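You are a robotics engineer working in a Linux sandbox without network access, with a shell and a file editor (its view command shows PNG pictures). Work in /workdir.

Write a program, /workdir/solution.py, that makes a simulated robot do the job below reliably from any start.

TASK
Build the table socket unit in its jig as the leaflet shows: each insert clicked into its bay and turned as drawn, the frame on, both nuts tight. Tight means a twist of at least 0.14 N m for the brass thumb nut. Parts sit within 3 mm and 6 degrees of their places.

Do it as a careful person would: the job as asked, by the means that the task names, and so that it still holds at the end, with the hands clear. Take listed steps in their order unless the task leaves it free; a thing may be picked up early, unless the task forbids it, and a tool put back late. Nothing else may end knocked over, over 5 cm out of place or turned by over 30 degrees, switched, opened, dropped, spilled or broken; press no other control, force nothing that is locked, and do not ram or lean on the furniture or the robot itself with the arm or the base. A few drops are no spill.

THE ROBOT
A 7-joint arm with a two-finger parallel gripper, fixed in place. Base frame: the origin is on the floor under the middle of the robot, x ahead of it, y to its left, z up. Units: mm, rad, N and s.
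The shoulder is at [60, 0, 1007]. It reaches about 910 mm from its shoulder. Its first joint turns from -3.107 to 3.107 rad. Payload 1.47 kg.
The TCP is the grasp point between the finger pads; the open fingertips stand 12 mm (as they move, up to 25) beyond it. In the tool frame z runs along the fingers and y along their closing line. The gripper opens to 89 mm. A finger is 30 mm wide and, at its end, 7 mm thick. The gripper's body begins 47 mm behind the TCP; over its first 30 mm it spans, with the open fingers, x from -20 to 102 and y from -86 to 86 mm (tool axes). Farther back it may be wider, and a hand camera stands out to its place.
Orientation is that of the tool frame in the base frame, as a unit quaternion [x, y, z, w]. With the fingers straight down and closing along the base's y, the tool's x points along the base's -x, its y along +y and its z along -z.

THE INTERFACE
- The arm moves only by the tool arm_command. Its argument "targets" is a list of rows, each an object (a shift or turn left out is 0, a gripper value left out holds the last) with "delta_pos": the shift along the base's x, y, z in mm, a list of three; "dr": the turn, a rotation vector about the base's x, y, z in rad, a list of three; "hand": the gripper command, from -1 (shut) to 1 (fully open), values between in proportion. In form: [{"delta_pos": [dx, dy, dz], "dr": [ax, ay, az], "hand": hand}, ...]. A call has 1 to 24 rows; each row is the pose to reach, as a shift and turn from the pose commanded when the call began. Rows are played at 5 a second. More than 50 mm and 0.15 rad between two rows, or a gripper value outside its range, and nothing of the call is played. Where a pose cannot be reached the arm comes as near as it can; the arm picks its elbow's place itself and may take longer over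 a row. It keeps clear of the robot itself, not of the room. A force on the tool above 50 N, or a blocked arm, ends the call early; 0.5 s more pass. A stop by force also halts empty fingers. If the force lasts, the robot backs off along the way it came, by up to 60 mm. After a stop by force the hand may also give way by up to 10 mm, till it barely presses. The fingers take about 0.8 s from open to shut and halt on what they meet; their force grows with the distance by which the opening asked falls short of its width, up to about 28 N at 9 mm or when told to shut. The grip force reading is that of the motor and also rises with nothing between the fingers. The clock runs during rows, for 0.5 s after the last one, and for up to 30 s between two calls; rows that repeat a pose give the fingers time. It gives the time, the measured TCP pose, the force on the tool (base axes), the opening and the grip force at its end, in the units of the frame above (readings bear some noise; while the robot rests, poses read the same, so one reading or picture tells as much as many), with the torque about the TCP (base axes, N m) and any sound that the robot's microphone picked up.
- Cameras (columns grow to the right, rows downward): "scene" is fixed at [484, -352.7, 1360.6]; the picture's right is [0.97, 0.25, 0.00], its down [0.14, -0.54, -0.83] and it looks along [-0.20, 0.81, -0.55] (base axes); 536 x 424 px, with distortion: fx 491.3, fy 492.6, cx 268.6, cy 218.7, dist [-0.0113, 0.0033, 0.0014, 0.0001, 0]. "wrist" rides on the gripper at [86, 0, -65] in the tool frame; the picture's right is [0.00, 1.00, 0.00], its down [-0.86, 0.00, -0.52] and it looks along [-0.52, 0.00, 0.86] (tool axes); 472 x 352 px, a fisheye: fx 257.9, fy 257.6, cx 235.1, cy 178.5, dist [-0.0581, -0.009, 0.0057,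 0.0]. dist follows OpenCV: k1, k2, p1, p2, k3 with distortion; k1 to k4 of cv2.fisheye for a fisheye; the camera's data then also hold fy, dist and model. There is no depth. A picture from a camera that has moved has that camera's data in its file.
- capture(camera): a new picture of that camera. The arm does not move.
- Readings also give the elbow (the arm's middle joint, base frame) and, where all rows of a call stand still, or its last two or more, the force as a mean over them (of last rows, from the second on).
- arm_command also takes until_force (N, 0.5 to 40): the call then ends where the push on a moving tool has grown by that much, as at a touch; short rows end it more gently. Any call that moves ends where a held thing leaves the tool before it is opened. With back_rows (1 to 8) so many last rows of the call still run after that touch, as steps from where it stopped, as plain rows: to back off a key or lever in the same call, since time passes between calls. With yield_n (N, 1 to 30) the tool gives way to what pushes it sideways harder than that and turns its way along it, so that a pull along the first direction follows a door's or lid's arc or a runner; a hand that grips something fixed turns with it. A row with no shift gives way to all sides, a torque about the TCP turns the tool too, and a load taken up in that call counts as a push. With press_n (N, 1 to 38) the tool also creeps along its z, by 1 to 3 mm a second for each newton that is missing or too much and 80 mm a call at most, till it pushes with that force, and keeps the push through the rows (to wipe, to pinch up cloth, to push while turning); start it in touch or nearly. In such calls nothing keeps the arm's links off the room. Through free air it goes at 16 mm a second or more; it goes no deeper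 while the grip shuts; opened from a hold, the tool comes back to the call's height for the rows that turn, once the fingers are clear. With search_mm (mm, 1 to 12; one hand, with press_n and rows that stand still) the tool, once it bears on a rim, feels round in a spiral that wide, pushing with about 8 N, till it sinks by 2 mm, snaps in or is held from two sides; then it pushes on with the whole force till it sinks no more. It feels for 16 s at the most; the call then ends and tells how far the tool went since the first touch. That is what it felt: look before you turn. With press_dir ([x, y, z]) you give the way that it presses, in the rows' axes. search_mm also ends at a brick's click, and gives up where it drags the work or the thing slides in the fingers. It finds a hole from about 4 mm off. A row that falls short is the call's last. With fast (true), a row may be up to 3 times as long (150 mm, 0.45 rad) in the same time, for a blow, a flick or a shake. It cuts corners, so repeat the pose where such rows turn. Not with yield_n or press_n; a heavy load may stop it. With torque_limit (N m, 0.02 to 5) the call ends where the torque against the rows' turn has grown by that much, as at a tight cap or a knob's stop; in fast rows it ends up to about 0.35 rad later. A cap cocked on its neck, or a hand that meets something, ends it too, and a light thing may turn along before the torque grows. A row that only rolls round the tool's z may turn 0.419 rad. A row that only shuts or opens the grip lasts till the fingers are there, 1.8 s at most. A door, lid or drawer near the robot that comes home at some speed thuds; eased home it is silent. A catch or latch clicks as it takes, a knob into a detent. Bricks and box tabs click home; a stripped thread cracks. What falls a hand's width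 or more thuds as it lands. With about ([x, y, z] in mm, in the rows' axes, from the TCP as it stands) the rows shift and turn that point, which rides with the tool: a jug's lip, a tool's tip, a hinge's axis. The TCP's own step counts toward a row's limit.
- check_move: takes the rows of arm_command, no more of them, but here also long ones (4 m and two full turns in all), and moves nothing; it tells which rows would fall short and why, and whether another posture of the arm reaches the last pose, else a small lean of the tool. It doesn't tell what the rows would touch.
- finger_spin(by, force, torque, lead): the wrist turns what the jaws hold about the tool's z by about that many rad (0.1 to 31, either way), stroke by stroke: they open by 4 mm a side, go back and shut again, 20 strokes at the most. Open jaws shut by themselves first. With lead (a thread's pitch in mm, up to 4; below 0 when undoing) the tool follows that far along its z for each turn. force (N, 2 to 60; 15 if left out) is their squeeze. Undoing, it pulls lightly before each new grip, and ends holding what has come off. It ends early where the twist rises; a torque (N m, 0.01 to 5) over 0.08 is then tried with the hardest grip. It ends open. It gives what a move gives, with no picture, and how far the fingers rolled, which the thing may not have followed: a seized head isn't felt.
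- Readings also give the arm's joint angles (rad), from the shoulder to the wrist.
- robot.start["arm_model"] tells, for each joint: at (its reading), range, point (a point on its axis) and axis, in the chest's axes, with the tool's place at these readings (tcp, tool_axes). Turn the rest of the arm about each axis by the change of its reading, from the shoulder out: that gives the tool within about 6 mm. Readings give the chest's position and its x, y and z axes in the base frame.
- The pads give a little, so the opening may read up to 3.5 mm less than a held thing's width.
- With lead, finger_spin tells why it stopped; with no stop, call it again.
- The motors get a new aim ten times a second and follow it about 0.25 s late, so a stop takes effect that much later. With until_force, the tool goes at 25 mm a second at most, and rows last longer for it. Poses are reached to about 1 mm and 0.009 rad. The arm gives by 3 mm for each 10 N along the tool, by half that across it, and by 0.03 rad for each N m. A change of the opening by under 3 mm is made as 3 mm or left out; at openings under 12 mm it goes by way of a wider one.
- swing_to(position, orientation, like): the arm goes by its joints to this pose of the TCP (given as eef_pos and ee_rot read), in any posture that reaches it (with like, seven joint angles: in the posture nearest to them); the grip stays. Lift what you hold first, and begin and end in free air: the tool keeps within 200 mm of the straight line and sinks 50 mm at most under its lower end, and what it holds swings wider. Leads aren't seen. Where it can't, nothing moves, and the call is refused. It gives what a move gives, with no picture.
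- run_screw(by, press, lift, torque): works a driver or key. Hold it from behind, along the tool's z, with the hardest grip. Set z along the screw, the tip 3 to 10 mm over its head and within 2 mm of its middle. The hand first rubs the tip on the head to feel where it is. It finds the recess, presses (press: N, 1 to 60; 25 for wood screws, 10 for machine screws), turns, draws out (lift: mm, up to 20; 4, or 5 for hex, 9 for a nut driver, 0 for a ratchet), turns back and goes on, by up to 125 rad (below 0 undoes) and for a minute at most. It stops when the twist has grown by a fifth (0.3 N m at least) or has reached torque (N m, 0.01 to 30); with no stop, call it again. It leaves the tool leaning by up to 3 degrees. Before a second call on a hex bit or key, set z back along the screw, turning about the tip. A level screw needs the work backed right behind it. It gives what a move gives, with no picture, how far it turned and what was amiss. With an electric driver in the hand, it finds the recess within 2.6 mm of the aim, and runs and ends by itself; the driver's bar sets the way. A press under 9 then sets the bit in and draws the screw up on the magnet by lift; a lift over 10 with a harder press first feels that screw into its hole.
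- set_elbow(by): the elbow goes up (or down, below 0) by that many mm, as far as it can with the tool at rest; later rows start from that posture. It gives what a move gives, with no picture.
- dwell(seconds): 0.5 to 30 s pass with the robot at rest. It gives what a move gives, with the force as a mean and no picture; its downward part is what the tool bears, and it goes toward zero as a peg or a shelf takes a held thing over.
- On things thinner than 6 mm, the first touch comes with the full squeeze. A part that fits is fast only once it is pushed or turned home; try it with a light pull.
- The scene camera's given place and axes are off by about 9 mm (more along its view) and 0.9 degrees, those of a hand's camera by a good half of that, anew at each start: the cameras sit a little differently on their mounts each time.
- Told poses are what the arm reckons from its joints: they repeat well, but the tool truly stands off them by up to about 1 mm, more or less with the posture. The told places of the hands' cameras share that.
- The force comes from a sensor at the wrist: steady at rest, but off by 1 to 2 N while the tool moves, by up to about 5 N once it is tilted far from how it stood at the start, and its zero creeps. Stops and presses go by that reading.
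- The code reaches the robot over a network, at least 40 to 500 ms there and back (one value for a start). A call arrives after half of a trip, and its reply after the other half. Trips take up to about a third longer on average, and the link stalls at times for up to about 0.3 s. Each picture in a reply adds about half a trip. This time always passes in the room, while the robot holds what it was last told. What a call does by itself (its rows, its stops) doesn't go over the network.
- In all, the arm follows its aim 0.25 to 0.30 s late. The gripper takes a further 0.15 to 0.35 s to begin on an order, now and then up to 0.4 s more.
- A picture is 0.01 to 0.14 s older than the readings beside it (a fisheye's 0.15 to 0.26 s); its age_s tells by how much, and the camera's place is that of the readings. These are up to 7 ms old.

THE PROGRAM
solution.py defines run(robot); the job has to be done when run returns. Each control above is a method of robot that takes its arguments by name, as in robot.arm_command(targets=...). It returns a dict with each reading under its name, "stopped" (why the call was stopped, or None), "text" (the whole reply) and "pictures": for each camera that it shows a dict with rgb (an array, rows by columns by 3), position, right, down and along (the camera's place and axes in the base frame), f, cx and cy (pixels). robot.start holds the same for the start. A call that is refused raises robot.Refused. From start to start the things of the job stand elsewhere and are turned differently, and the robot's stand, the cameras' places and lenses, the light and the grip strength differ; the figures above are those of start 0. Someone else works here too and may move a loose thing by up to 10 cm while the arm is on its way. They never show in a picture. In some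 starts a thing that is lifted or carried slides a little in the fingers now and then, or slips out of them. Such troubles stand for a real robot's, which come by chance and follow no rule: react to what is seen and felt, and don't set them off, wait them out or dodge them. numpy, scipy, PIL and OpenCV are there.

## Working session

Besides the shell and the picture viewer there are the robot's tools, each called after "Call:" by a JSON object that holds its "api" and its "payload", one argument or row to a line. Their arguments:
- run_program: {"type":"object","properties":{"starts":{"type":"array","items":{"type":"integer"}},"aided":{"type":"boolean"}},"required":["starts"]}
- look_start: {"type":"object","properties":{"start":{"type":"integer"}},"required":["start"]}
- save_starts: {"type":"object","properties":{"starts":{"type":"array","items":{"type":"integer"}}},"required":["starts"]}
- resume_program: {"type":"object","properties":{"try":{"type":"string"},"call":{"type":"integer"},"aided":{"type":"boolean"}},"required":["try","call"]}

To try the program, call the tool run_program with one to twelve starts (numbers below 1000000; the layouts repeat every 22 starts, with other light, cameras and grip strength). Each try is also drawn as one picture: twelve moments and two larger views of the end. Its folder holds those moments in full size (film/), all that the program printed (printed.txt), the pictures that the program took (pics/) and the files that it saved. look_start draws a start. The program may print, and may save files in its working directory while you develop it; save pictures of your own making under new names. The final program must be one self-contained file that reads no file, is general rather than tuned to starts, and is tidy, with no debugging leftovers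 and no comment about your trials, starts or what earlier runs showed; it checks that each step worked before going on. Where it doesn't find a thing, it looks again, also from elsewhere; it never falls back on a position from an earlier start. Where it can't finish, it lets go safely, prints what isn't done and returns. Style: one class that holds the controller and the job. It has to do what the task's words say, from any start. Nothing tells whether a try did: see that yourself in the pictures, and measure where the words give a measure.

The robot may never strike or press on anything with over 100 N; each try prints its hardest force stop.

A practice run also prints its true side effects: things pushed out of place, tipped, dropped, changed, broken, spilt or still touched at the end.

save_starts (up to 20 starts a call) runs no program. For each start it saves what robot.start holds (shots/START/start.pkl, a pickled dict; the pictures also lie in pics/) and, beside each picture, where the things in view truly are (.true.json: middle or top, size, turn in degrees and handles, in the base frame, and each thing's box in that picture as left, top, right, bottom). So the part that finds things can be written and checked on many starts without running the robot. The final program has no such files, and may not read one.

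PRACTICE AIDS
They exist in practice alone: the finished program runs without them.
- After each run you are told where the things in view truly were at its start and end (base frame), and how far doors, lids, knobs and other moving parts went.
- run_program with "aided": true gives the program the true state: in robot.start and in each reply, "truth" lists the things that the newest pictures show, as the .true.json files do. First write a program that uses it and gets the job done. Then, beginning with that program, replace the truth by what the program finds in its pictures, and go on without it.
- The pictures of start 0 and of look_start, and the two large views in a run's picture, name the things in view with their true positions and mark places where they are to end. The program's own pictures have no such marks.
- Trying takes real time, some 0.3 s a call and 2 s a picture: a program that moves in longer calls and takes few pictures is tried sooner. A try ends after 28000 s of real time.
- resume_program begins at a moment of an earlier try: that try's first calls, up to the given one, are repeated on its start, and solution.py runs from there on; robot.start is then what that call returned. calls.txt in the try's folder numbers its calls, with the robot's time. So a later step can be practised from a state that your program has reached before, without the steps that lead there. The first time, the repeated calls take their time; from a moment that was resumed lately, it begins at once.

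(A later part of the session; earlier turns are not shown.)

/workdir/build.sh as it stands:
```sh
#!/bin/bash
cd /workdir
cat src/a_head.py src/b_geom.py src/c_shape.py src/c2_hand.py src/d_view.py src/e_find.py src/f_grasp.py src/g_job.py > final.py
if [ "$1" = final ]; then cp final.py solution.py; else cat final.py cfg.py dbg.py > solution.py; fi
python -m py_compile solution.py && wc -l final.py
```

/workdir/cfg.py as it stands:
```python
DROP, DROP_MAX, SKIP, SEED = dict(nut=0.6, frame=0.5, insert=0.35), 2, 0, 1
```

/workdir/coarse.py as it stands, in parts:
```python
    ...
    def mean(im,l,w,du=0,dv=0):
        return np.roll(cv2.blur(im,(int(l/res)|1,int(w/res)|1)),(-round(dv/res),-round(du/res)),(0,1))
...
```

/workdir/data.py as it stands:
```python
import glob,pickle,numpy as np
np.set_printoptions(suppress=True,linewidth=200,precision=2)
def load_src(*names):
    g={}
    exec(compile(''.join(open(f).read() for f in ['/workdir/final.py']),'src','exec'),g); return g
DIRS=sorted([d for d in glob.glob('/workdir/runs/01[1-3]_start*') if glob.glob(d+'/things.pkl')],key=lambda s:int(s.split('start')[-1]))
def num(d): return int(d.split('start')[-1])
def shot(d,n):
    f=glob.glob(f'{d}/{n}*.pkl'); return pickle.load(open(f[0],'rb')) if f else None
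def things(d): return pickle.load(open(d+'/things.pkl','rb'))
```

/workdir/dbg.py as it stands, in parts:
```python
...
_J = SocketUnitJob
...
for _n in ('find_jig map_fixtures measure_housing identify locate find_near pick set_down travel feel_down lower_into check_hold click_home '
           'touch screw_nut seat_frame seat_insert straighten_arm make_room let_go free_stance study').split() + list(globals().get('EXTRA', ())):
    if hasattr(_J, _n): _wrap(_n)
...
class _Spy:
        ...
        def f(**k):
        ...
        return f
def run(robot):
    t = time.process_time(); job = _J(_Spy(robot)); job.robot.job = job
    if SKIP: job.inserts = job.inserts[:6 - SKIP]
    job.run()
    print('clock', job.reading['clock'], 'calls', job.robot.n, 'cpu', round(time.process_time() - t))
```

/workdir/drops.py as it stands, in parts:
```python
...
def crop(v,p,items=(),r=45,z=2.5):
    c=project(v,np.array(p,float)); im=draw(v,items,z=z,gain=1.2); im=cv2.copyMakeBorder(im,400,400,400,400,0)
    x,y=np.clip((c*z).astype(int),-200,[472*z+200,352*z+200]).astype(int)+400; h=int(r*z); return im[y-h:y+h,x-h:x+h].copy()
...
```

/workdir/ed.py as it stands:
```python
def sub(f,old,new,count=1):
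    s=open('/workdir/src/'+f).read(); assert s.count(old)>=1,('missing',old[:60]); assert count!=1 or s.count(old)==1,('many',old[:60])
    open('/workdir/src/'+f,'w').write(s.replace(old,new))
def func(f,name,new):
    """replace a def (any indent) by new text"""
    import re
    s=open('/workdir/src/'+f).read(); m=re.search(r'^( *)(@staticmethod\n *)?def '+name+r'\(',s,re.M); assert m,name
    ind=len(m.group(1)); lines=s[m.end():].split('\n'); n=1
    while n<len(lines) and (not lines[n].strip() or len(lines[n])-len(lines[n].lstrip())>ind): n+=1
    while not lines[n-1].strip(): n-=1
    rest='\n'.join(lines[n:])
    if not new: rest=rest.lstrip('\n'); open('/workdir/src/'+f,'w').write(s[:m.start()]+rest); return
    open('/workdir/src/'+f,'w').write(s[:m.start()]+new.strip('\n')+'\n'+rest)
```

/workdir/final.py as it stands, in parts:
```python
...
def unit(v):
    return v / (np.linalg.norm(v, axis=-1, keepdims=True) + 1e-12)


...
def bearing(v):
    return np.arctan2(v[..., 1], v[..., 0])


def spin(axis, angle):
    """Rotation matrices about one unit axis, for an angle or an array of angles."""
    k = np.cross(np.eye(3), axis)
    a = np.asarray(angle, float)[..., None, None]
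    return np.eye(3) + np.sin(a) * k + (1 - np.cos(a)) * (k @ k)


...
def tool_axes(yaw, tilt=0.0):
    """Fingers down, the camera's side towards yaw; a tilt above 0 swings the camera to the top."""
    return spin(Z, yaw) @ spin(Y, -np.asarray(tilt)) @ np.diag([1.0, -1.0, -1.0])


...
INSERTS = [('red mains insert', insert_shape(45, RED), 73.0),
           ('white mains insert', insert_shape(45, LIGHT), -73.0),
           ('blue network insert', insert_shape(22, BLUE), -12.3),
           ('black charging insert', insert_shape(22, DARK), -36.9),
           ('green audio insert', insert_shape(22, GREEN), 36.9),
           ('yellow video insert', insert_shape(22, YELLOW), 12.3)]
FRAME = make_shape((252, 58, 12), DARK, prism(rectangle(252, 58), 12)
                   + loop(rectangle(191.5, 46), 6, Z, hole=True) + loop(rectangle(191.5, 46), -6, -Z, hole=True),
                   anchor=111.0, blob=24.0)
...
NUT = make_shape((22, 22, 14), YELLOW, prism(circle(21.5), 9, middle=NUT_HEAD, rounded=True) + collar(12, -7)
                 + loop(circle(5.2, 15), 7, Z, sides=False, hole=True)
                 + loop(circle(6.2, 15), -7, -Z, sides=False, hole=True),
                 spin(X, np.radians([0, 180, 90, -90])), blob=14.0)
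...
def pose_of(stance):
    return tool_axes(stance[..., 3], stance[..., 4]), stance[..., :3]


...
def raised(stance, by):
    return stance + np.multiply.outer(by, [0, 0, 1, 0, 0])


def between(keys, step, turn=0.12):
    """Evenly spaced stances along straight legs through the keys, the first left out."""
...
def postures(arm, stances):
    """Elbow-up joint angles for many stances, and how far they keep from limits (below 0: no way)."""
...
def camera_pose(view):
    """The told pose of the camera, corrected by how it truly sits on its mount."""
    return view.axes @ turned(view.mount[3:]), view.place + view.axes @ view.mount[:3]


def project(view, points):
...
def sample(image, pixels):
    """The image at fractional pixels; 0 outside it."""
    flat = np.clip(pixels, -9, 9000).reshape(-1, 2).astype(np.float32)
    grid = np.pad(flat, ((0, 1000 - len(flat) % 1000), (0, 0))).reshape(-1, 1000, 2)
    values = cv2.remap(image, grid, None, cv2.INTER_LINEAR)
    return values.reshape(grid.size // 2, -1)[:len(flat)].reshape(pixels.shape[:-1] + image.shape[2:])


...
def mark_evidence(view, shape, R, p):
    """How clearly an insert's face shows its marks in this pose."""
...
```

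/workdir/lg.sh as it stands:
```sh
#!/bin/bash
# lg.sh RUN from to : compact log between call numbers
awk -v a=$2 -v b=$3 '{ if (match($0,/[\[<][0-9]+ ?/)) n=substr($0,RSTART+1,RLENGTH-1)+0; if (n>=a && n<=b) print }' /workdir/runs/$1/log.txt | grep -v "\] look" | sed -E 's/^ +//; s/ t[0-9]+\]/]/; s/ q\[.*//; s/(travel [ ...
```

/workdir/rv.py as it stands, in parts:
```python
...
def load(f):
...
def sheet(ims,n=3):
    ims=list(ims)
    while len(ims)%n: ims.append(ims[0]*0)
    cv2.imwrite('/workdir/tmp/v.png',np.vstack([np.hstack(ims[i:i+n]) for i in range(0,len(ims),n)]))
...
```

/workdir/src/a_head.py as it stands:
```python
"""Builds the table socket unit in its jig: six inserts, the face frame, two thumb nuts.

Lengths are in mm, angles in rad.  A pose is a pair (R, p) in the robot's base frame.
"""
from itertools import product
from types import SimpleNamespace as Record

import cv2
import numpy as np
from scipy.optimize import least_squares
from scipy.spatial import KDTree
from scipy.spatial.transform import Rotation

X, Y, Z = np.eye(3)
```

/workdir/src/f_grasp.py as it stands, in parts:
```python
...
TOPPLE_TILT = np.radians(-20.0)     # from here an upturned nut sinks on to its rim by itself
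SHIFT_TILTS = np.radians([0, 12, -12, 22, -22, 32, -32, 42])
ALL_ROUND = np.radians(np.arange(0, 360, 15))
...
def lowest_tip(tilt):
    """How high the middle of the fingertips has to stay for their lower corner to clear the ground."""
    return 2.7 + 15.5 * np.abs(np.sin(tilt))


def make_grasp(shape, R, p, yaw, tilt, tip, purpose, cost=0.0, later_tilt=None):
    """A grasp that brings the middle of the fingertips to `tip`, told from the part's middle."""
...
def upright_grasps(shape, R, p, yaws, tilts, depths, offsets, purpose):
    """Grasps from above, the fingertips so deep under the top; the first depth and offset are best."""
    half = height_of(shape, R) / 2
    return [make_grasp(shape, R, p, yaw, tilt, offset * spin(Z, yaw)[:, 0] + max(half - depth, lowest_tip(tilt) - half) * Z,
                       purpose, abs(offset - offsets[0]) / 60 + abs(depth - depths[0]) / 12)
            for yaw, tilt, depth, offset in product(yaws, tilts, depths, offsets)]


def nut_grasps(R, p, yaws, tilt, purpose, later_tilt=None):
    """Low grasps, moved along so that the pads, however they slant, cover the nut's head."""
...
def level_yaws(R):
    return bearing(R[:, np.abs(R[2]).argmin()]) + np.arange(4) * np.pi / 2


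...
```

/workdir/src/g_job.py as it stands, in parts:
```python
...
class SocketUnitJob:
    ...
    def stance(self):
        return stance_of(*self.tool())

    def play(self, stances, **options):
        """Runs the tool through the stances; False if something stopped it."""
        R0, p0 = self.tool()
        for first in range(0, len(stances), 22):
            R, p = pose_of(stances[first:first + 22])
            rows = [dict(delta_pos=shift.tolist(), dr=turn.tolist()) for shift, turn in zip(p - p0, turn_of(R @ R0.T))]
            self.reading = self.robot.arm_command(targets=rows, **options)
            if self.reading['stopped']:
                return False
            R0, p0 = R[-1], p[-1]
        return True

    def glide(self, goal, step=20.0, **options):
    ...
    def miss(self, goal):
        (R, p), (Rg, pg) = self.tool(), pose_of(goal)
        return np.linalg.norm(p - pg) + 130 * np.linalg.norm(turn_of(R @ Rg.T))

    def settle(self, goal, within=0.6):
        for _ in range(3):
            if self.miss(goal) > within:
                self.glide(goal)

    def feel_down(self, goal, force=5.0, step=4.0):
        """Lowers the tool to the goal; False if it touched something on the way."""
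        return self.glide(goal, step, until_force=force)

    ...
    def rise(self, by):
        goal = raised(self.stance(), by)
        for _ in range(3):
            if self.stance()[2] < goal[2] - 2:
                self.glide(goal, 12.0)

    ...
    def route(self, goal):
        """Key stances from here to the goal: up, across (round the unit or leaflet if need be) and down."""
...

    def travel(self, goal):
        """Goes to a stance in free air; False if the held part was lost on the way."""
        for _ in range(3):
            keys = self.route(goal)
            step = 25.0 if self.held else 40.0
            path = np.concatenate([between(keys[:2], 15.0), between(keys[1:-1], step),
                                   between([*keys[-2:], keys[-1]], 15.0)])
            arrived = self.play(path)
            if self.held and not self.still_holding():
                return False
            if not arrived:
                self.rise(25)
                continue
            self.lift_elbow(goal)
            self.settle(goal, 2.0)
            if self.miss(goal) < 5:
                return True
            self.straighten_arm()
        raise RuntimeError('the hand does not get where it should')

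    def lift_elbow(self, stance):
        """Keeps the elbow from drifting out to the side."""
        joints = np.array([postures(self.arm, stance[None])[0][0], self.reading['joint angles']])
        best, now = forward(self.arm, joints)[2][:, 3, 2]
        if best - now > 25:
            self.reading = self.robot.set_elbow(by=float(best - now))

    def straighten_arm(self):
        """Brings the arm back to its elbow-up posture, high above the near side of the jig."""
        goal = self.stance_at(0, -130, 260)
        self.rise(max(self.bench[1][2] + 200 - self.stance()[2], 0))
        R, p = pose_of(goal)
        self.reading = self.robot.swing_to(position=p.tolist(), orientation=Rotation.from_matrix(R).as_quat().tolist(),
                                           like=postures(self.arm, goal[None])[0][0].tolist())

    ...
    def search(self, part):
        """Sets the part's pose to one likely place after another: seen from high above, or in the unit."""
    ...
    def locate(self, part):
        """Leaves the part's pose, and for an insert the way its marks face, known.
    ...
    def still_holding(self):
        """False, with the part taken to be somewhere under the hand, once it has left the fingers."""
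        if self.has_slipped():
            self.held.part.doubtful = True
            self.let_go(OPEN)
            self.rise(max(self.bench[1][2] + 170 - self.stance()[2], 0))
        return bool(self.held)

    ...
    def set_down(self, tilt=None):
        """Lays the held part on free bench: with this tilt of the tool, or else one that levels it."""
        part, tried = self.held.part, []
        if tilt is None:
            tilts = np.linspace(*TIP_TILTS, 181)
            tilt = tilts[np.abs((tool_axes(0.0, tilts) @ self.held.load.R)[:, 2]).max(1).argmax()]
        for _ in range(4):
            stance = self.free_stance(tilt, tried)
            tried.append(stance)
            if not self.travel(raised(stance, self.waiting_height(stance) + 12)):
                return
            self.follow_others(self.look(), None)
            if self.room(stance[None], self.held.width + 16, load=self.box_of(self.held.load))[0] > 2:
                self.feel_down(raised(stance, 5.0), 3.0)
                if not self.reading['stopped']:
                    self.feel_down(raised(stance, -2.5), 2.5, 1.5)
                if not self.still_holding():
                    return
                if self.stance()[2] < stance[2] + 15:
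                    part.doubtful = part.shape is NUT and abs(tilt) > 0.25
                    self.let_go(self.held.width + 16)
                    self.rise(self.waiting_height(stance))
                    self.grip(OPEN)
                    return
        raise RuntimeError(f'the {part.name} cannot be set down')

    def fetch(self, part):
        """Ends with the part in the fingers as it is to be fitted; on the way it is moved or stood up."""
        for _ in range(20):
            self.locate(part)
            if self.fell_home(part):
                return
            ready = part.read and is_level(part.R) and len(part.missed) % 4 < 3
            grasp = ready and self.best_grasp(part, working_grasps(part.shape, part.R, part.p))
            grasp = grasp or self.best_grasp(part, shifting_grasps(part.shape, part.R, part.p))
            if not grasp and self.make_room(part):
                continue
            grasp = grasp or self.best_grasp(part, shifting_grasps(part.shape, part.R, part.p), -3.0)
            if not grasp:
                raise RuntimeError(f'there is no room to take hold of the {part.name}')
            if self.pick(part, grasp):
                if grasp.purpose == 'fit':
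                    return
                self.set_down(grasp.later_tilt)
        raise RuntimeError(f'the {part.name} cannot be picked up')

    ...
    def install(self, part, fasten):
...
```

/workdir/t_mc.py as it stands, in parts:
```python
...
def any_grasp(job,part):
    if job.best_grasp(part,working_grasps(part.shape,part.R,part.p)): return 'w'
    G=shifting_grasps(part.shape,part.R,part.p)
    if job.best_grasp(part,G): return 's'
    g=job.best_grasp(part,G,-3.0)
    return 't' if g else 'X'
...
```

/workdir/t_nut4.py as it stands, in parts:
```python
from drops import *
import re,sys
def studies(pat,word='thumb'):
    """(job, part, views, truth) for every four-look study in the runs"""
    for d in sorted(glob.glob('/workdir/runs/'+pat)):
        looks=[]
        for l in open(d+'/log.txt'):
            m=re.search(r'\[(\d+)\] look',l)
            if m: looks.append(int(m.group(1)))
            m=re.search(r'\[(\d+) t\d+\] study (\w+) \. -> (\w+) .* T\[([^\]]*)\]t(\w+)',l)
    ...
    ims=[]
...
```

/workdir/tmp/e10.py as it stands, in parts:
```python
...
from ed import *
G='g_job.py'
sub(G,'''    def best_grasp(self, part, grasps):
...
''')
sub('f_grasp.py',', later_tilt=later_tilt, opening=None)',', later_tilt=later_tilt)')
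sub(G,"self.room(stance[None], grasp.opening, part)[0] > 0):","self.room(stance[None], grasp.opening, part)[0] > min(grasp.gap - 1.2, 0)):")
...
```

View /workdir/tmp/v.png

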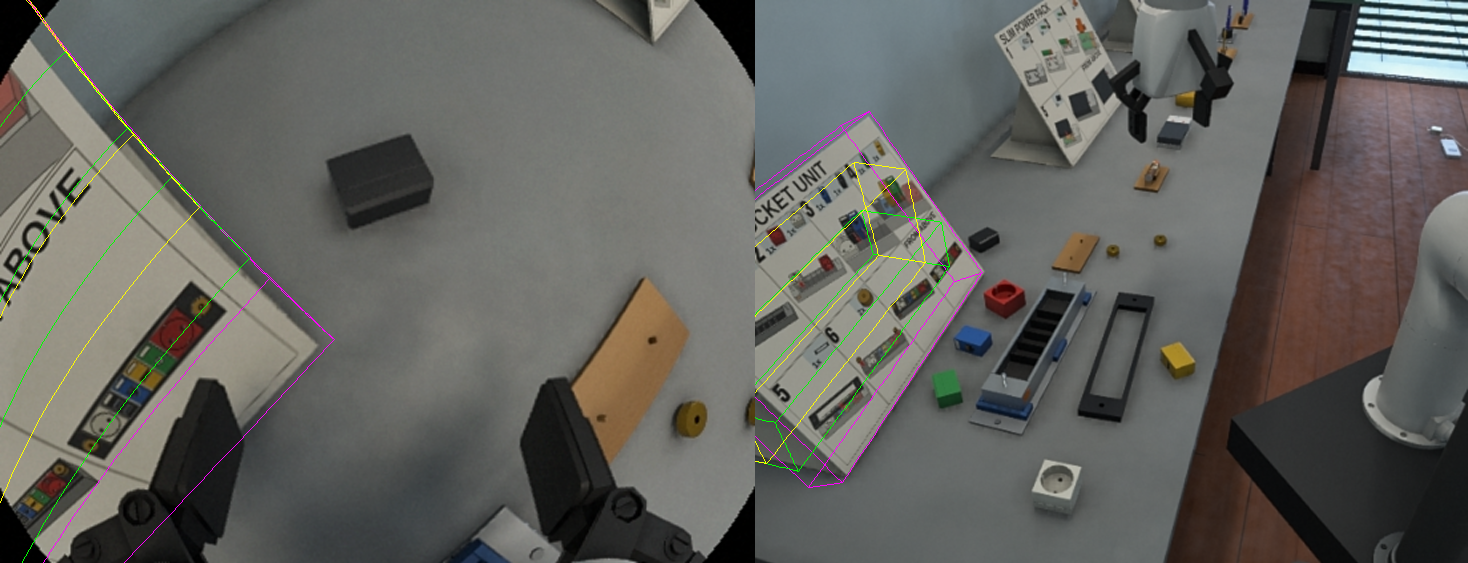

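```bash
cd /workdir; cat > tmp/e11.py <<'E'
import sys; sys.path.insert(0,'/workdir')
from ed import *
G='g_job.py'; F='f_grasp.py'
func(F,'shifting_grasps','''
def shifting_grasps(shape, R, p, skews=(0.0,)):
    """Any grasps that will do to move a part, however it lies; a skew grasp turns the part as it shuts."""
    if shape is NUT:
        return [grasp for tilt in SHIFT_TILTS for grasp in nut_grasps(R, p, level_yaws(R)[0] + ALL_ROUND, tilt, 'shift')]
    if shape is not FRAME:
        yaws = np.add.outer(level_yaws(R), skews).ravel()
        return upright_grasps(shape, R, p, yaws, SHIFT_TILTS, [20, 15, 10, 7, 4.5], [0, 8, -8, 15, -15], 'shift')
    grasps = []
    for way, slant, offset in product((R[:, 0], -R[:, 0]), SHIFT_TILTS[:2 + len(skews)], range(-105, 106, 15)):
        yaw, pitch = bearing(way), np.arcsin(way[2])
        down = tool_axes(yaw, pitch)[:, 2]
        tip = offset * way + (np.abs(down @ R) @ shape.size / 2 - lowest_tip(slant)) * down
        grasps.append(make_grasp(shape, R, p, yaw, pitch + slant, tip, 'shift', abs(offset) / 60))
    return grasps
''')
sub(F,"SHIFT_TILTS = np.radians([0, 12, -12, 22, -22, 32, -32, 42])","SHIFT_TILTS = np.radians([0, 12, -12, 22, -22, 32, -32, 42, 52])\nSKEWS = np.radians([0, 12, -12, 24, -24])")
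sub(G,"shifting_grasps(part.shape, part.R, part.p), -3.0)","shifting_grasps(part.shape, part.R, part.p, SKEWS), -3.0)")
func(G,'travel','''
    def travel(self, goal):
        """Goes to a stance in free air; False if the held part was lost on the way."""
        for _ in range(4):
            if abs(self.reading['joint angles'][2]) > 1.8 and not self.held:
                self.straighten_arm()
            if self.follow(self.route(goal)):
                self.lift_elbow(goal)
                self.settle(goal, 2.0)
                if self.miss(goal) < 5:
                    return True
            if self.held and not self.still_holding():
                return False
            self.rise(25)
            self.straighten_arm()
        raise RuntimeError('the hand does not get where it should')
''')
E
grep -n "def travel" -A20 src/g_job.py | head -3; python - <<'E'
import re
for r in ('019_start31','021_start38'):
    L=open(f'/workdir/runs/{r}/log.txt').read().split('\n'); i=[k for k,l in enumerate(L) if 'identify' in l]
    for k in i[:2]: print(r,L[k][:30],[l.strip()[:28]+l[-6:] for l in L[k+1:k+11] if 'white' in l])
    print([l.strip()[:100] for l in L if 'locate white' in l][:1])
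E
```

```text
210:    def travel(self, goal):
211-        """Goes to a stance in free air; False if the held part was lost on the way."""
212-        for _ in range(3):
019_start31 [42 t89] identify . . -> None  ['white Nonee None']
019_start31   [100 t219] identify . . -> N ['white Nonee None', 'white [ -27.1 -216.5   16. ] s0.75', '[108 t234] search white -> N=False']
['[111 t242] locate white -> None white [ -27.5 -216.9   15.9] z[-0.  0.  1.] y[-1.   -0.07 -0.  ] s0.']
021_start38 [47 t103] identify . . -> None ['white Nonee None']
021_start38   [179 t435] identify . . -> N ['white Nonee None']
[]
```

```bash
cd /workdir; python - <<'E'
s=open('tmp/e11.py').read()
s=s[:s.index("func(G,'travel'")]+'''
func(G,'travel',\'\'\'
    def go_along(self, keys):
        step = 25.0 if self.held else 40.0
        return self.play(np.concatenate([between(keys[:2], 15.0), between(keys[1:-1], step),
                                         between([*keys[-2:], keys[-1]], 15.0)]))

    def travel(self, goal):
        """Goes to a stance in free air; False if the held part was lost on the way."""
        twisted = abs(self.reading['joint angles'][2]) > 1.8 and not self.held
        for attempt in range(4):
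            if twisted and not attempt or attempt == 2:
                self.straighten_arm()
            if self.go_along(self.route(goal)):
                self.lift_elbow(goal)
                self.settle(goal, 2.0)
            if self.held and not self.still_holding():
                return False
            if self.miss(goal) < 5:
                return True
            self.rise(25)
        raise RuntimeError('the hand does not get where it should')
\'\'\')
func(G,'straighten_arm',\'\'\'
    def swing(self, goal, joints):
        R, p = pose_of(goal)
        self.reading = self.robot.swing_to(position=p.tolist(), orientation=Rotation.from_matrix(R).as_quat().tolist(),
                                           like=list(map(float, joints)))

    def straighten_arm(self):
        """Brings the arm back to its usual posture, high up between the robot and the jig."""
        outward = bearing(self.bench[1] - self.arm.points[0])
        x, y, _ = self.arm.points[0] + 380 * spin(Z, outward)[:, 0]
        goal = np.array([x, y, self.bench[1][2] + 300, outward, 0])
        if not self.go_along(self.route(goal)):
            self.swing(raised(self.stance(), max(goal[2] - self.stance()[2], 10)), self.reading['joint angles'])
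        self.swing(goal, postures(self.arm, goal[None])[0][0])
\'\'\')
sub(G,\'\'\'            for part in self.inserts:
                self.install(\'\'\',\'\'\'            for part in self.parts:
                if part.p is None:
                    self.locate(part)
            for part in self.inserts:
                self.install(\'\'\')
'''
open('tmp/e11.py','w').write(s)
E
python tmp/e11.py; sed -i "s/g=job.best_grasp(part,G,-3.0)/g=job.best_grasp(part,shifting_grasps(part.shape,part.R,part.p,SKEWS),-3.0); print(part.name[:3],g and (np.degrees(g.stance[3:]).round(),g.gap.round(1),round(g.cost,1)))/" t_mc.py; ./build.sh; timeout 560 python t_mc.py 3 | grep -v "^[0-9]* *\( [WS]...\)* $"
cat > mkresume.py <<'E'
"""mkresume.py RUN LOOKCALL 'plan' : cfg that restores the job as at that look"""
import sys,pickle,base64,zlib,glob
from data import *
g=load_src(); d=glob.glob('runs/'+sys.argv[1])[0]; s=pickle.load(open(f'{d}/v{int(sys.argv[2]):04d}.pkl','rb'))['state']
s['start_']={k:v for k,v in pickle.load(open(f"shots/{int(d.split('start')[-1])%22}/start.pkl",'rb')).items() if k in('arm_model','chest axes','chest position')}
open('cfg.py','w').write("DROP, DROP_MAX, SKIP, SEED = {}, 2, 0, 1\nSTATE=%r\nPLAN=%r\n"%(base64.b64encode(zlib.compress(pickle.dumps(s))),sys.argv[3]))
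E
python - <<'E'
s=open('/workdir/dbg.py').read()
s=s.replace("""def run(robot):
""","""def _resume(robot):
    import base64, zlib
    st = pickle.loads(zlib.decompress(base64.b64decode(STATE))); now = robot.start
    pic = robot.capture(camera='wrist')
    class R2: start = {**st['start_'], **now, 'pictures': pic['pictures']}; Refused = robot.Refused
    job = _J(R2); robot.start = R2.start; job.robot = _Spy(robot); job.robot.job = job
    for k, v in st.items():
        if not k.endswith('_') and k != 'reading': setattr(job, k, v)
    by = {p.name.split()[0]: p for p in job.parts + [job.board]}
    for n, R, p, sh, pl in st['parts_']:
        q = by[n.split()[0]]; q.R, q.p, q.share, q.placed, q.done = R, p, sh, pl, pl
    if st['held_']:
        n, R, p, w = st['held_']; q = by[n.split()[0]]; job.held = Record(part=q, load=Record(shape=q.shape, R=R, p=p), width=w)
    exec(PLAN, globals(), dict(by, job=job))
def run(robot):
    if 'STATE' in globals(): return _resume(robot)
""")
s=s.replace("'touch screw_nut","'swing touch screw_nut")
open('/workdir/dbg.py','w').write(s)
E
sed -n '195,203p' runs/022_start35/calls.txt | cut -c1-100; ls runs/022_start35/v01[89]*
```

```text
1640 final.py
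lef (array([379.,   0.]), np.float64(-0.3), np.float64(-1.4))
3  Wsss Wwww Wsws Wsww Ssss Ssss Wwww Twww Wwww 
blu (array([410.,  42.]), np.float64(-1.6), np.float64(2.7))
9  Ssss ? Stss Wwsw Ssss Ssss Wwww Wwww Wwws tblu(-369,185)r849
gre None
gre None
10  Wwww Wwww Ssss Swww SXXs Ssss Wwww Wwww Sssw Xgre(-364,163)r908 Xgre(-341,192)r918
gre (array([45., 52.]), np.float64(12.0), np.float64(2.6))
13  Wwww Wwww Ssss Wwww Ssst Ssss Wwww Wwww Wwww tgre(-266,217)r856
16  Wwww ? Ssss Wwsw Ssss Ssss Wwww Wwww Swww 
bla (array([279., -22.]), np.float64(12.0), np.float64(1.2))
bla (array([225., -22.]), np.float64(12.0), np.float64(2.1))
17  Wwww Wwww Ssss Tsts Ssss Wssw Wwww Wwww Wwww tbla(247,256)r798
{'w': 346, 's': 237, 't': 3, 'X': 2}
195 412.4 s arm_command
196 414.2 s arm_command
197 415.0 s arm_command
198 415.8 s arm_command
199 416.5 s arm_command
200 417.3 s arm_command
201 418.0 s arm_command
202 418.7 s arm_command
203 419.4 s arm_command
runs/022_start35/v0180.pkl
runs/022_start35/v0185.pkl
runs/022_start35/v0189.pkl
```

```bash
cd /workdir; python mkresume.py 022_start35 189 "job.install(blue, job.seat_insert)"; ./build.sh
```

```text
1640 final.py
```

Call:
{"api": "resume_program", "payload": {
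  "try": "022_start35",
  "call": 199,
  "aided": true
}}

```text
start 35: the program crashed; ended at 418 s after 3 calls; force stops 0; side effects: none; picture: runs/023_start35/film.png
truly, at the start (base frame, mm): face frame middle [158.0, 412.0, 746.0], turned 160.0 degrees; white mains insert middle [53.0, 585.0, 756.0], turned -120.0 degrees; black charging insert middle [395.0, 279.0, 751.0], turned 142.0 degrees; blue network insert middle [26.0, 666.0, 751.0], turned -111.0 degrees; yellow video insert middle [171.0, 654.0, 751.0], turned 89.0 degrees; green audio insert middle [187.0, 764.0, 751.0], turned -21.0 degrees; red mains insert middle [468.0, 126.0, 756.0], turned -49.0 degrees; brass thumb nut middle [297.0, 593.0, 747.0], turned 41.0 degrees; brass thumb nut middle [337.0, 319.0, 747.0], turned -84.0 degrees; socket housing middle [293.0, 491.0, 773.0], turned -45.0 degrees; nut board middle [488.0, 339.0, 747.0], turned -45.0 degrees; leaflet middle [478.0, 602.0, 873.0], turned -48.0 degrees
truly, at the end (base frame, mm): face frame middle [158.0, 412.0, 746.0], turned 160.0 degrees; white mains insert middle [243.0, 543.0, 775.0], turned -45.0 degrees; black charging insert middle [395.0, 279.0, 751.0], turned 142.0 degrees; blue network insert middle [22.0, 647.0, 756.0], turned -23.0 degrees; yellow video insert middle [171.0, 654.0, 751.0], turned 89.0 degrees; green audio insert middle [187.0, 764.0, 751.0], turned -21.0 degrees; red mains insert middle [345.0, 440.0, 775.0], turned -45.0 degrees; brass thumb nut middle [297.0, 593.0, 747.0], turned 41.0 degrees; brass thumb nut middle [337.0, 319.0, 747.0], turned -84.0 degrees; socket housing middle [294.0, 492.0, 773.0], turned -45.0 degrees
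py", line 74, in <module>
  File "solution.py", line 1751, in run
    if 'STATE' in globals(): return _resume(robot)
                                    ~~~~~~~^^^^^^^
  File "solution.py", line 1749, in _resume
    exec(PLAN, globals(), dict(by, job=job))
    ~~~~^^^^^^^^^^^^^^^^^^^^^^^^^^^^^^^^^^^^
  File "<string>", line 1, in <module>
  File "solution.py", line 1471, in install
    self.fetch(part)
    ~~~~~~~~~~^^^^^^
  File "solution.py", line 1435, in fetch
    self.locate(part)
    ~~~~~~~~~~~^^^^^^
  File "solution.py", line 1675, in g
    try: r = f(self, *a, **k)
             ~^^^^^^^^^^^^^^^
  File "solution.py", line 1255, in locate
    before, views = part.p, self.looks_at(part, 4 if part.doubtful else 1)
                            ~~~~~~~~~~~~~^^^^^^^^^^^^^^^^^^^^^^^^^^^^^^^^^
  File "solution.py", line 1238, in looks_at
    self.travel(tried[-1])
    ~~~~~~~~~~~^^^^^^^^^^^
  File "solution.py", line 1696, in _travel2
    try: return _travel(self, goal)
                ~~~~~~~^^^^^^^^^^^^
  File "solution.py", line 1675, in g
    try: r = f(self, *a, **k)
             ~^^^^^^^^^^^^^^^
  File "solution.py", line 989, in travel
    self.straighten_arm()
    ~~~~~~~~~~~~~~~~~~~^^
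  File "solution.py", line 1675, in g
    try: r = f(self, *a, **k)
             ~^^^^^^^^^^^^^^^
  File "solution.py", line 1018, in straighten_arm
    self.swing(raised(self.stance(), max(goal[2] - self.stance()[2], 10)), self.reading['joint angles'])
    ~~~~~~~~~~^^^^^^^^^^^^^^^^^^^^^^^^^^^^^^^^^^^^^^^^^^^^^^^^^^^^^^^^^^^^^^^^^^^^^^^^^^^^^^^^^^^^^^^^^^
  File "solution.py", line 1675, in g
    try: r = f(self, *a, **k)
             ~^^^^^^^^^^^^^^^
  File "solution.py", line 1009, in swing
    self.reading = self.robot.swing_to(position=p.tolist(), orientation=Rotation.from_matrix(R).as_quat().tolist(),
                   ~~~~~~~~~~~~~~~~~~~^^^^^^^^^^^^^^^^^^^^^^^^^^^^^^^^^^^^^^^^^^^^^^^^^^^^^^^^^^^^^^^^^^^^^^^^^^^^^
                                       like=list(map(float, joints)))
                                       ^^^^^^^^^^^^^^^^^^^^^^^^^^^^^^
  File "solution.py", line 1731, in f
    s.last = getattr(s.r, name)(**k); s.n += 1
             ~~~~~~~~~~~~~~~~~~^^^^^
           ~~~~~~~~~~~~^^
Refused: it found no way there; nothing moved
```

```bash
cd /workdir; python mkresume.py 022_start35 189 "
def show(t): print(t, job.stance().round(2), np.round(job.reading['joint angles'],2), job.reading['elbow'], job.reading['stopped'])
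show('start')
for by_ in (30,-30):
    try: job.reading=job.robot.set_elbow(by=by_); show('elbow')
    except Exception as e: print('elbow',e)
    job.glide(raised(job.stance(),15.)); show('up')
    if not job.reading['stopped']: break
else:
    for d in ([0,-8,12,0,0],[8,0,12,0,0],[-8,0,12,0,0],[0,8,12,0,0]):
        job.glide(job.stance()+d); show(d)
        if not job.reading['stopped']: break
job.straighten_arm(); show('straight')
"; ./build.sh
```

```text
1640 final.py
```

Call:
{"api": "resume_program", "payload": {
  "try": "022_start35",
  "call": 199
}}

```text
start 35: the program crashed; ended at 417 s after 1 calls; force stops 0; side effects: none; picture: runs/024_start35/film.png
truly, at the start (base frame, mm): face frame middle [158.0, 412.0, 746.0], turned 160.0 degrees; white mains insert middle [53.0, 585.0, 756.0], turned -120.0 degrees; black charging insert middle [395.0, 279.0, 751.0], turned 142.0 degrees; blue network insert middle [26.0, 666.0, 751.0], turned -111.0 degrees; yellow video insert middle [171.0, 654.0, 751.0], turned 89.0 degrees; green audio insert middle [187.0, 764.0, 751.0], turned -21.0 degrees; red mains insert middle [468.0, 126.0, 756.0], turned -49.0 degrees; brass thumb nut middle [297.0, 593.0, 747.0], turned 41.0 degrees; brass thumb nut middle [337.0, 319.0, 747.0], turned -84.0 degrees; socket housing middle [293.0, 491.0, 773.0], turned -45.0 degrees; nut board middle [488.0, 339.0, 747.0], turned -45.0 degrees; leaflet middle [478.0, 602.0, 873.0], turned -48.0 degrees
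truly, at the end (base frame, mm): face frame middle [158.0, 412.0, 746.0], turned 160.0 degrees; white mains insert middle [243.0, 543.0, 775.0], turned -45.0 degrees; black charging insert middle [395.0, 279.0, 751.0], turned 142.0 degrees; blue network insert middle [22.0, 647.0, 756.0], turned -23.0 degrees; yellow video insert middle [171.0, 654.0, 751.0], turned 89.0 degrees; green audio insert middle [187.0, 764.0, 751.0], turned -21.0 degrees; red mains insert middle [345.0, 440.0, 775.0], turned -45.0 degrees; brass thumb nut middle [297.0, 593.0, 747.0], turned 41.0 degrees; brass thumb nut middle [337.0, 319.0, 747.0], turned -84.0 degrees; socket housing middle [294.0, 492.0, 773.0], turned -45.0 degrees
Traceback (most recent call last):
  File "solution.py", line 1751, in run
    if 'STATE' in globals(): return _resume(robot)
                                    ~~~~~~~^^^^^^^
  File "solution.py", line 1749, in _resume
    exec(PLAN, globals(), dict(by, job=job))
    ~~~~^^^^^^^^^^^^^^^^^^^^^^^^^^^^^^^^^^^^
  File "<string>", line 3, in <module>
  File "<string>", line 2, in show
NameError: name 'job' is not defined
```

```bash
cd /workdir; sed -i 's/exec(PLAN, globals(), dict(by, job=job))/exec(PLAN, dict(globals(), **by, job=job))/' dbg.py; ./build.sh
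```

```text
1640 final.py
```

Call:
{"api": "resume_program", "payload": {
  "try": "022_start35",
  "call": 199
}}

```text
start 35: the program ran to its end; ended at 427 s after 5 calls; force stops 0; side effects: none; picture: runs/025_start35/film.png
truly, at the start (base frame, mm): face frame middle [158.0, 412.0, 746.0], turned 160.0 degrees; white mains insert middle [53.0, 585.0, 756.0], turned -120.0 degrees; black charging insert middle [395.0, 279.0, 751.0], turned 142.0 degrees; blue network insert middle [26.0, 666.0, 751.0], turned -111.0 degrees; yellow video insert middle [171.0, 654.0, 751.0], turned 89.0 degrees; green audio insert middle [187.0, 764.0, 751.0], turned -21.0 degrees; red mains insert middle [468.0, 126.0, 756.0], turned -49.0 degrees; brass thumb nut middle [297.0, 593.0, 747.0], turned 41.0 degrees; brass thumb nut middle [337.0, 319.0, 747.0], turned -84.0 degrees; socket housing middle [293.0, 491.0, 773.0], turned -45.0 degrees; nut board middle [488.0, 339.0, 747.0], turned -45.0 degrees; leaflet middle [478.0, 602.0, 873.0], turned -48.0 degrees
truly, at the end (base frame, mm): face frame middle [158.0, 412.0, 746.0], turned 160.0 degrees; white mains insert middle [243.0, 543.0, 775.0], turned -45.0 degrees; black charging insert middle [395.0, 279.0, 751.0], turned 142.0 degrees; blue network insert middle [22.0, 647.0, 756.0], turned -23.0 degrees; yellow video insert middle [171.0, 654.0, 751.0], turned 89.0 degrees; green audio insert middle [187.0, 764.0, 751.0], turned -21.0 degrees; red mains insert middle [345.0, 440.0, 775.0], turned -45.0 degrees; brass thumb nut middle [297.0, 593.0, 747.0], turned 41.0 degrees; brass thumb nut middle [337.0, 319.0, 747.0], turned -84.0 degrees; socket housing middle [294.0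, 492.0, 773.0], turned -45.0 degrees; nut board middle [488.0, 339.0, 747.0], turned -45.0 degrees; leaflet middle [478.0, 602.0, 873.0], turned -48.0 degrees
start [ 22.7  646.7  789.     1.16   0.01] [-1.23 -0.84  2.75  1.39  0.36  0.97  0.27] [-4.0, 244.0, 1166.0] stopped in row 1: the arm was blocked (arm near the robot's body); the commanded pose is now the measured one
elbow [ 22.5  646.7  789.1    1.16   0.01] [-1.34 -0.82  2.9   1.4   0.22  0.95  0.35] [16.0, 245.0, 1170.9] None
up [ 22.4  646.6  803.7    1.16   0.01] [-1.3  -0.8   2.85  1.38  0.25  0.98  0.33] [9.0, 240.9, 1174.9] None
straight [ 222.9   343.   1039.9     1.12    0.  ] [ 1.14 -0.34 -0.01  2.17 -0.    1.3   0.01] [39.8, -44.0, 1300.9] None
```

```bash
cd /workdir; cat > tmp/e12.py <<'E'
import sys; sys.path.insert(0,'/workdir')
from ed import *
G='g_job.py'
func(G,'swing','')
func(G,'straighten_arm','''
    def straighten_arm(self):
        """Brings the arm back to its usual posture, high up between the robot and the jig."""
        outward = bearing(self.bench[1] - self.arm.points[0])
        x, y, _ = self.arm.points[0] + 380 * spin(Z, outward)[:, 0]
        goal = np.array([x, y, self.bench[1][2] + 300, outward, 0])
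        if any(self.go_along(self.route(goal)) for _ in range(3)):
            R, p = pose_of(goal)
            self.reading = self.robot.swing_to(position=p.tolist(), orientation=Rotation.from_matrix(R).as_quat().tolist(),
                                               like=postures(self.arm, goal[None])[0][0].tolist())
''')
sub(G,'''            if self.reading['stopped']:
                return False
            R0, p0''','''            if self.reading['stopped']:
                if "robot's body" in self.reading['stopped']:
                    self.reading = self.robot.set_elbow(by=30)
                return False
            R0, p0''')
sub(G,'''                self.feel_down(raised(stance, 5.0), 3.0)
                if not self.reading['stopped']:
''','''                if self.feel_down(raised(stance, 5.0), 3.0):
''')
E
python tmp/e12.py; cat > cfg.py <<'E'
DROP, DROP_MAX, SKIP, SEED = dict(nut=0.6, frame=0.5, insert=0.25), 2, 0, 2
E
./build.sh; W=150 ./lg.sh 022_start41 120 400 | grep -E "locate|pick|TEST|make_room" | cut -c1-130 | sed 's/at(.*//; s/-> None//; s/ y\[[^]]*\]//'
```

```text
1637 final.py
[122] pick white fit(-240.5 -19.7 45.5|-46.5 0.0)o61 -> True 
<126 TESTDROP> white mains insert [-73. -21. 112.] 0.0
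[144] locate white  white [ -72.2 -100.3 34.7] z[-0.09 -1. 0. ] s0.82 T[ -72.3 -100.6 34.4]t90
[153] pick white shift(-72.2 -100.3 62.0|-5.2 0.0)o48 -> True 
<155 TESTDROP> white mains insert [ -60. -200. 100.] 0.0
[171] locate white  white [ -83. -169.8 22.5] z[-0.03 -1. -0. ] s0.79 T[ -84.3 -169.6 23.4]t90
[179] pick white shift(-83.0 -169.8 49.8|178.1 0.0)o48 -> True 
[190] locate white  white [ -60.9 -200.3 22.6] z[ 0.29 0.96 -0. ] s0.84 T[ -61.2 -199.6 23.4]t90
[197] pick white tip(-57.1 -187.5 38.8|73.3 -35.0)o61 -> True 
[209] locate white  white [ -40.7 -200.5 13.3] z[-0. -0. -1.] s0.64 T?
[213] pick white tip(-49.9 -205.4 29.6|-151.7 -35.0)o61 -> False 
[229] locate white  white [ -40.2 -199.9 16. ] z[-0. -0. -1.] s0.75 T?
[238] pick white tip(-26.0 -192.1 29.4|-151.6 55.0)o61 -> True 
[250] locate white  white [ -40.4 -200.3 22.4] z[-0.52 -0.85 0. ] s0.87 T[ -41.2 -200.6 23.4]t90
[257] pick white tip(-47.4 -211.7 38.6|-121.4 -35.0)o61 -> True 
[287] locate white  white [ 219.2 -199.9 16. ] z[-0. -0. 1.] s0.76 T[ 218.8 -199.3 16.4]t180
[291] pick white fit(219.2 -199.9 45.5|88.9 0.0)o61 -> False 
[305] locate white  white [ 219.1 -200. 16. ] z[ 0. -0. -1.] s0.73 T[ 218.8 -199.3 16.4]t180
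[312] pick white shift(219.1 -200.0 35.5|178.7 0.0)o61 -> True 
[323] locate white  white [ 219.4 -200.2 16.1] z[ 0. -0. -1.] s0.77 T[ 218.8 -199.3 16.4]t180
[332] pick white tip(224.2 -209.5 32.3|-62.7 -35.0)o61 -> True 
[343] locate white  white [ 220.2 -199.1 22.5] z[ 0.47 -0.88 0. ] s0.86 T[ 219.8 -199.3 23.4]t90
[350] pick white tip(226.5 -210.9 38.7|-61.6 -35.0)o61 -> True 
[363] locate white  white [ 218.4 -199.7 15.9] z[ 0. -0. 1.] s0.96 T[ 217.8 -199.3 16.4]t0
[371] pick white fit(218.4 -199.7 45.4|178.1 0.0)o61 -> True 
[392] locate blue  blue [-141.2 -192.7 11. ] z[ 0.22 0.98 -0. ] s0.95 T[-142.3 -192.7 11.4]t90
[400] pick blue tip(-138.3 -179.7 31.3|77.2 -35.0)o61 -> True 
```

```bash
cd /workdir; grep -E "\] look" runs/022_start41/log.txt | tr -d '\n] look' | tr '[' ' ' | cut -c100-330; cat > tmp/t.py <<'E'
import sys; sys.path.insert(0,'/workdir')
from t_nut4 import *
ims=[]
for n in (171,190,209,229,250,287,291,305,323,343):
    fs=[f for f in sorted(glob.glob('runs/022_start41/v0*.pkl')) if int(f[-8:-4])<=n]
    job,v,tr=load(fs[-1]); p=job.by['white']
    nx=[f for f in sorted(glob.glob('runs/022_start41/v0*.pkl')) if int(f[-8:-4])>n][0]
    q=load(nx)[0].by['white']; q=q if q.p is not None else p
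    im=crop(v,q.p,r=70,z=2); cv2.putText(im,str(n),(3,16),0,.6,(0,255,255),2); ims.append(im)
sheet(ims,5)
E
python tmp/t.py
```

```text
1 175 182 190 193 201 209 213 217 222 226 229 234 241 250 253 263 271 274 278 282 287 291 294 298 302 305 308 315 323 328 335 343 346 355 363 367 392 396 407 411 415 420 425 432 440 445 456 460 464 469 474 482 490 493 502 510 514 5
```

View /workdir/tmp/v.png

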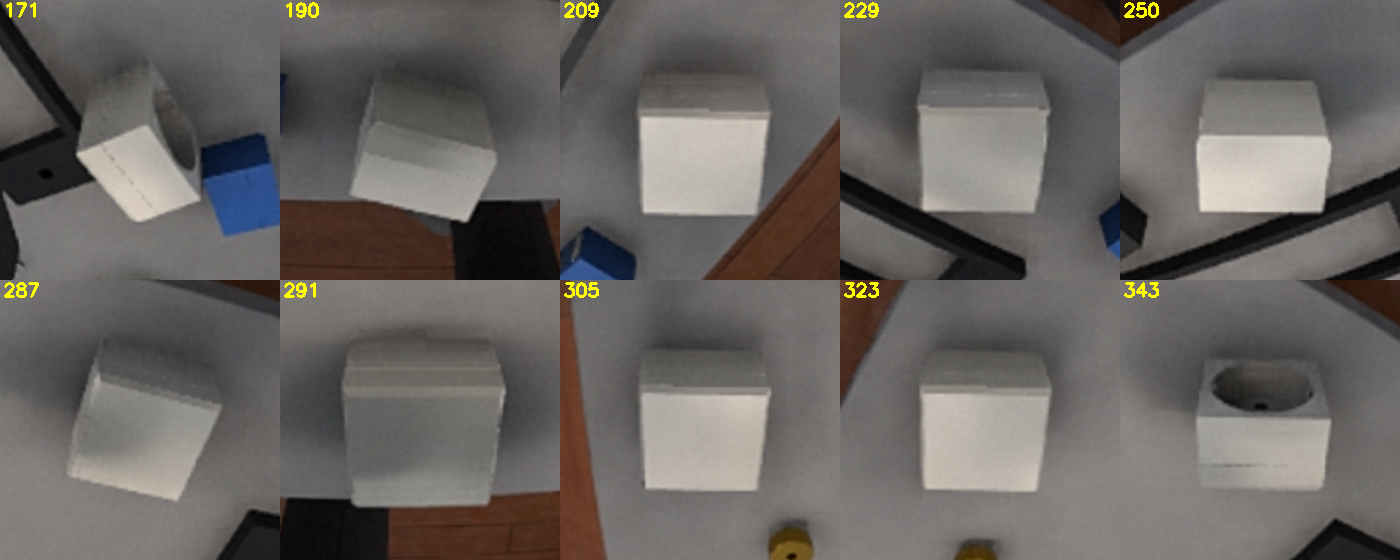

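```bash
cd /workdir; cat > t_mark.py <<'E'
from t_nut4 import *
S=[]
for d in sorted(glob.glob('runs/019*')+glob.glob('runs/02[0-2]*')):
    fs=sorted(glob.glob(d+'/v0*.pkl')); looks=[]
    for l in open(d+'/log.txt'):
        m=re.search(r'\[(\d+)\] look',l)
        if m: looks.append(int(m.group(1)))
        m=re.search(r'\[(\d+) t\d+\] locate (red|white|blue|black|green|yellow) -> None',l)
        if m:
            n=looks[-1]; nx=[f for f in fs if int(f[-8:-4])>n]
            if not nx: continue
            job,v,tr=load(f'{d}/v{n:04d}.pkl'); j2,v2,tr2=load(nx[0]); q=j2.by[m.group(2)]
            if q.p is None: continue
            for vv in (v,v2): S.append((d[5:],n,m.group(2),{k:x for k,x in vars(vv).items() if k not in('bare',)},q.R,q.p))
for s in S: s[3]['tone']=s[3]['tone'].astype(np.float16); s[3]['clear']=s[3]['clear'].astype(np.uint8)
pickle.dump(S,open('tmp/marks.pkl','wb')); print(len(S))
E
python t_mark.py; cat > t_mark2.py <<'E'
from t_nut4 import *
S=pickle.load(open('tmp/marks.pkl','rb')); SH={n.split()[0]:s for n,s,_ in INSERTS}
def rough(view,shape,R,p):
    g=np.array(list(product(np.linspace(-.4,.4,9),repeat=2)))
    P=np.column_stack([g*shape.size[:2],np.full(len(g),16)])
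    t=np.log(sample(view.tone,project(view,P@R.T+p))+1)
    A=np.column_stack([g,g**2,g.prod(1),np.ones(len(g))])
    return np.abs(t-A@np.linalg.lstsq(A,t,rcond=None)[0]).mean(0).max()
rows=[]
for d,n,name,v,R,p in S:
    v=Record(**v); v.tone=v.tone.astype(np.float32); v.clear=v.clear.astype(np.float32); sh=SH[name]
    for k,over in enumerate((np.eye(3),spin(X,np.pi))):
        P=R@over; c=P[:,2]@unit(camera_pose(v)[1]-p-16*P[:,2])
        if c>.25:
            turns=np.arange(0,2*np.pi,np.pi/2 if sh.hollow else np.pi)
            rows.append((name,k,c,max(mark_evidence(v,sh,P@spin(Z,a),p) for a in turns),rough(v,sh,P,p),d,n,v,p))
for name in SH:
    for k in (0,1):
        r=[x for x in rows if x[0]==name and x[1]==k]
        if r: print(name,'face' if k==0 else 'back',len(r),'old',np.percentile([x[3] for x in r],[0,5,50,95,100]).round(2),'rough',(100*np.percentile([x[4] for x in r],[0,5,50,95,100])).round(1))
odd=[x for x in rows if (x[1]==0 and (x[4]<.035 or x[3]<.25)) or (x[1]==1 and (x[4]>.025 or x[3]>.12))]
ims=[]
for x in odd[:30]:
    im=crop(x[7],x[8],r=50,z=1.5); cv2.putText(im,f'{"FB"[x[1]]} {x[3]:.2f} {x[4]*100:.1f} c{x[2]:.1f}',(2,14),0,.45,(0,255,255),1); ims.append(im)
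print(len(odd)); sheet(ims,10)
E
python t_mark2.py
```

```text
648
red face 54 old [0.12 0.6  1.37 1.55 2.01] rough [ 1.9 10.7 32.2 38.6 40.8]
white face 59 old [0.09 0.28 1.53 2.39 2.94] rough [ 0.8  1.6 17.1 19.8 20.6]
white back 8 old [0.06 0.06 0.12 0.19 0.2 ] rough [0.7 0.7 1.1 3.7 4.5]
blue face 101 old [0.63 0.86 1.08 1.28 1.4 ] rough [12.8 15.9 20.9 25.1 25.7]
blue back 29 old [-0.   -0.    0.02  0.05  0.05] rough [ 1.   1.3  4.3  5.7 18.2]
black face 75 old [0.02 0.78 1.12 1.41 1.43] rough [ 6.5 23.7 31.2 37.1 39.7]
black back 17 old [-0.    0.    0.01  0.04  0.04] rough [3.3 4.1 5.2 6.5 6.9]
green face 90 old [0.44 0.7  0.97 1.19 1.27] rough [14.5 17.8 22.1 25.  25.7]
green back 21 old [-0.   -0.    0.02  0.04  0.05] rough [1.6 1.8 4.2 6.6 7.2]
yellow face 90 old [0.73 0.79 1.14 1.36 1.39] rough [16.  17.8 23.8 27.7 29.4]
yellow back 24 old [-0.    0.    0.02  0.08  0.09] rough [0.9 1.8 4.5 6.6 6.7]
94
```

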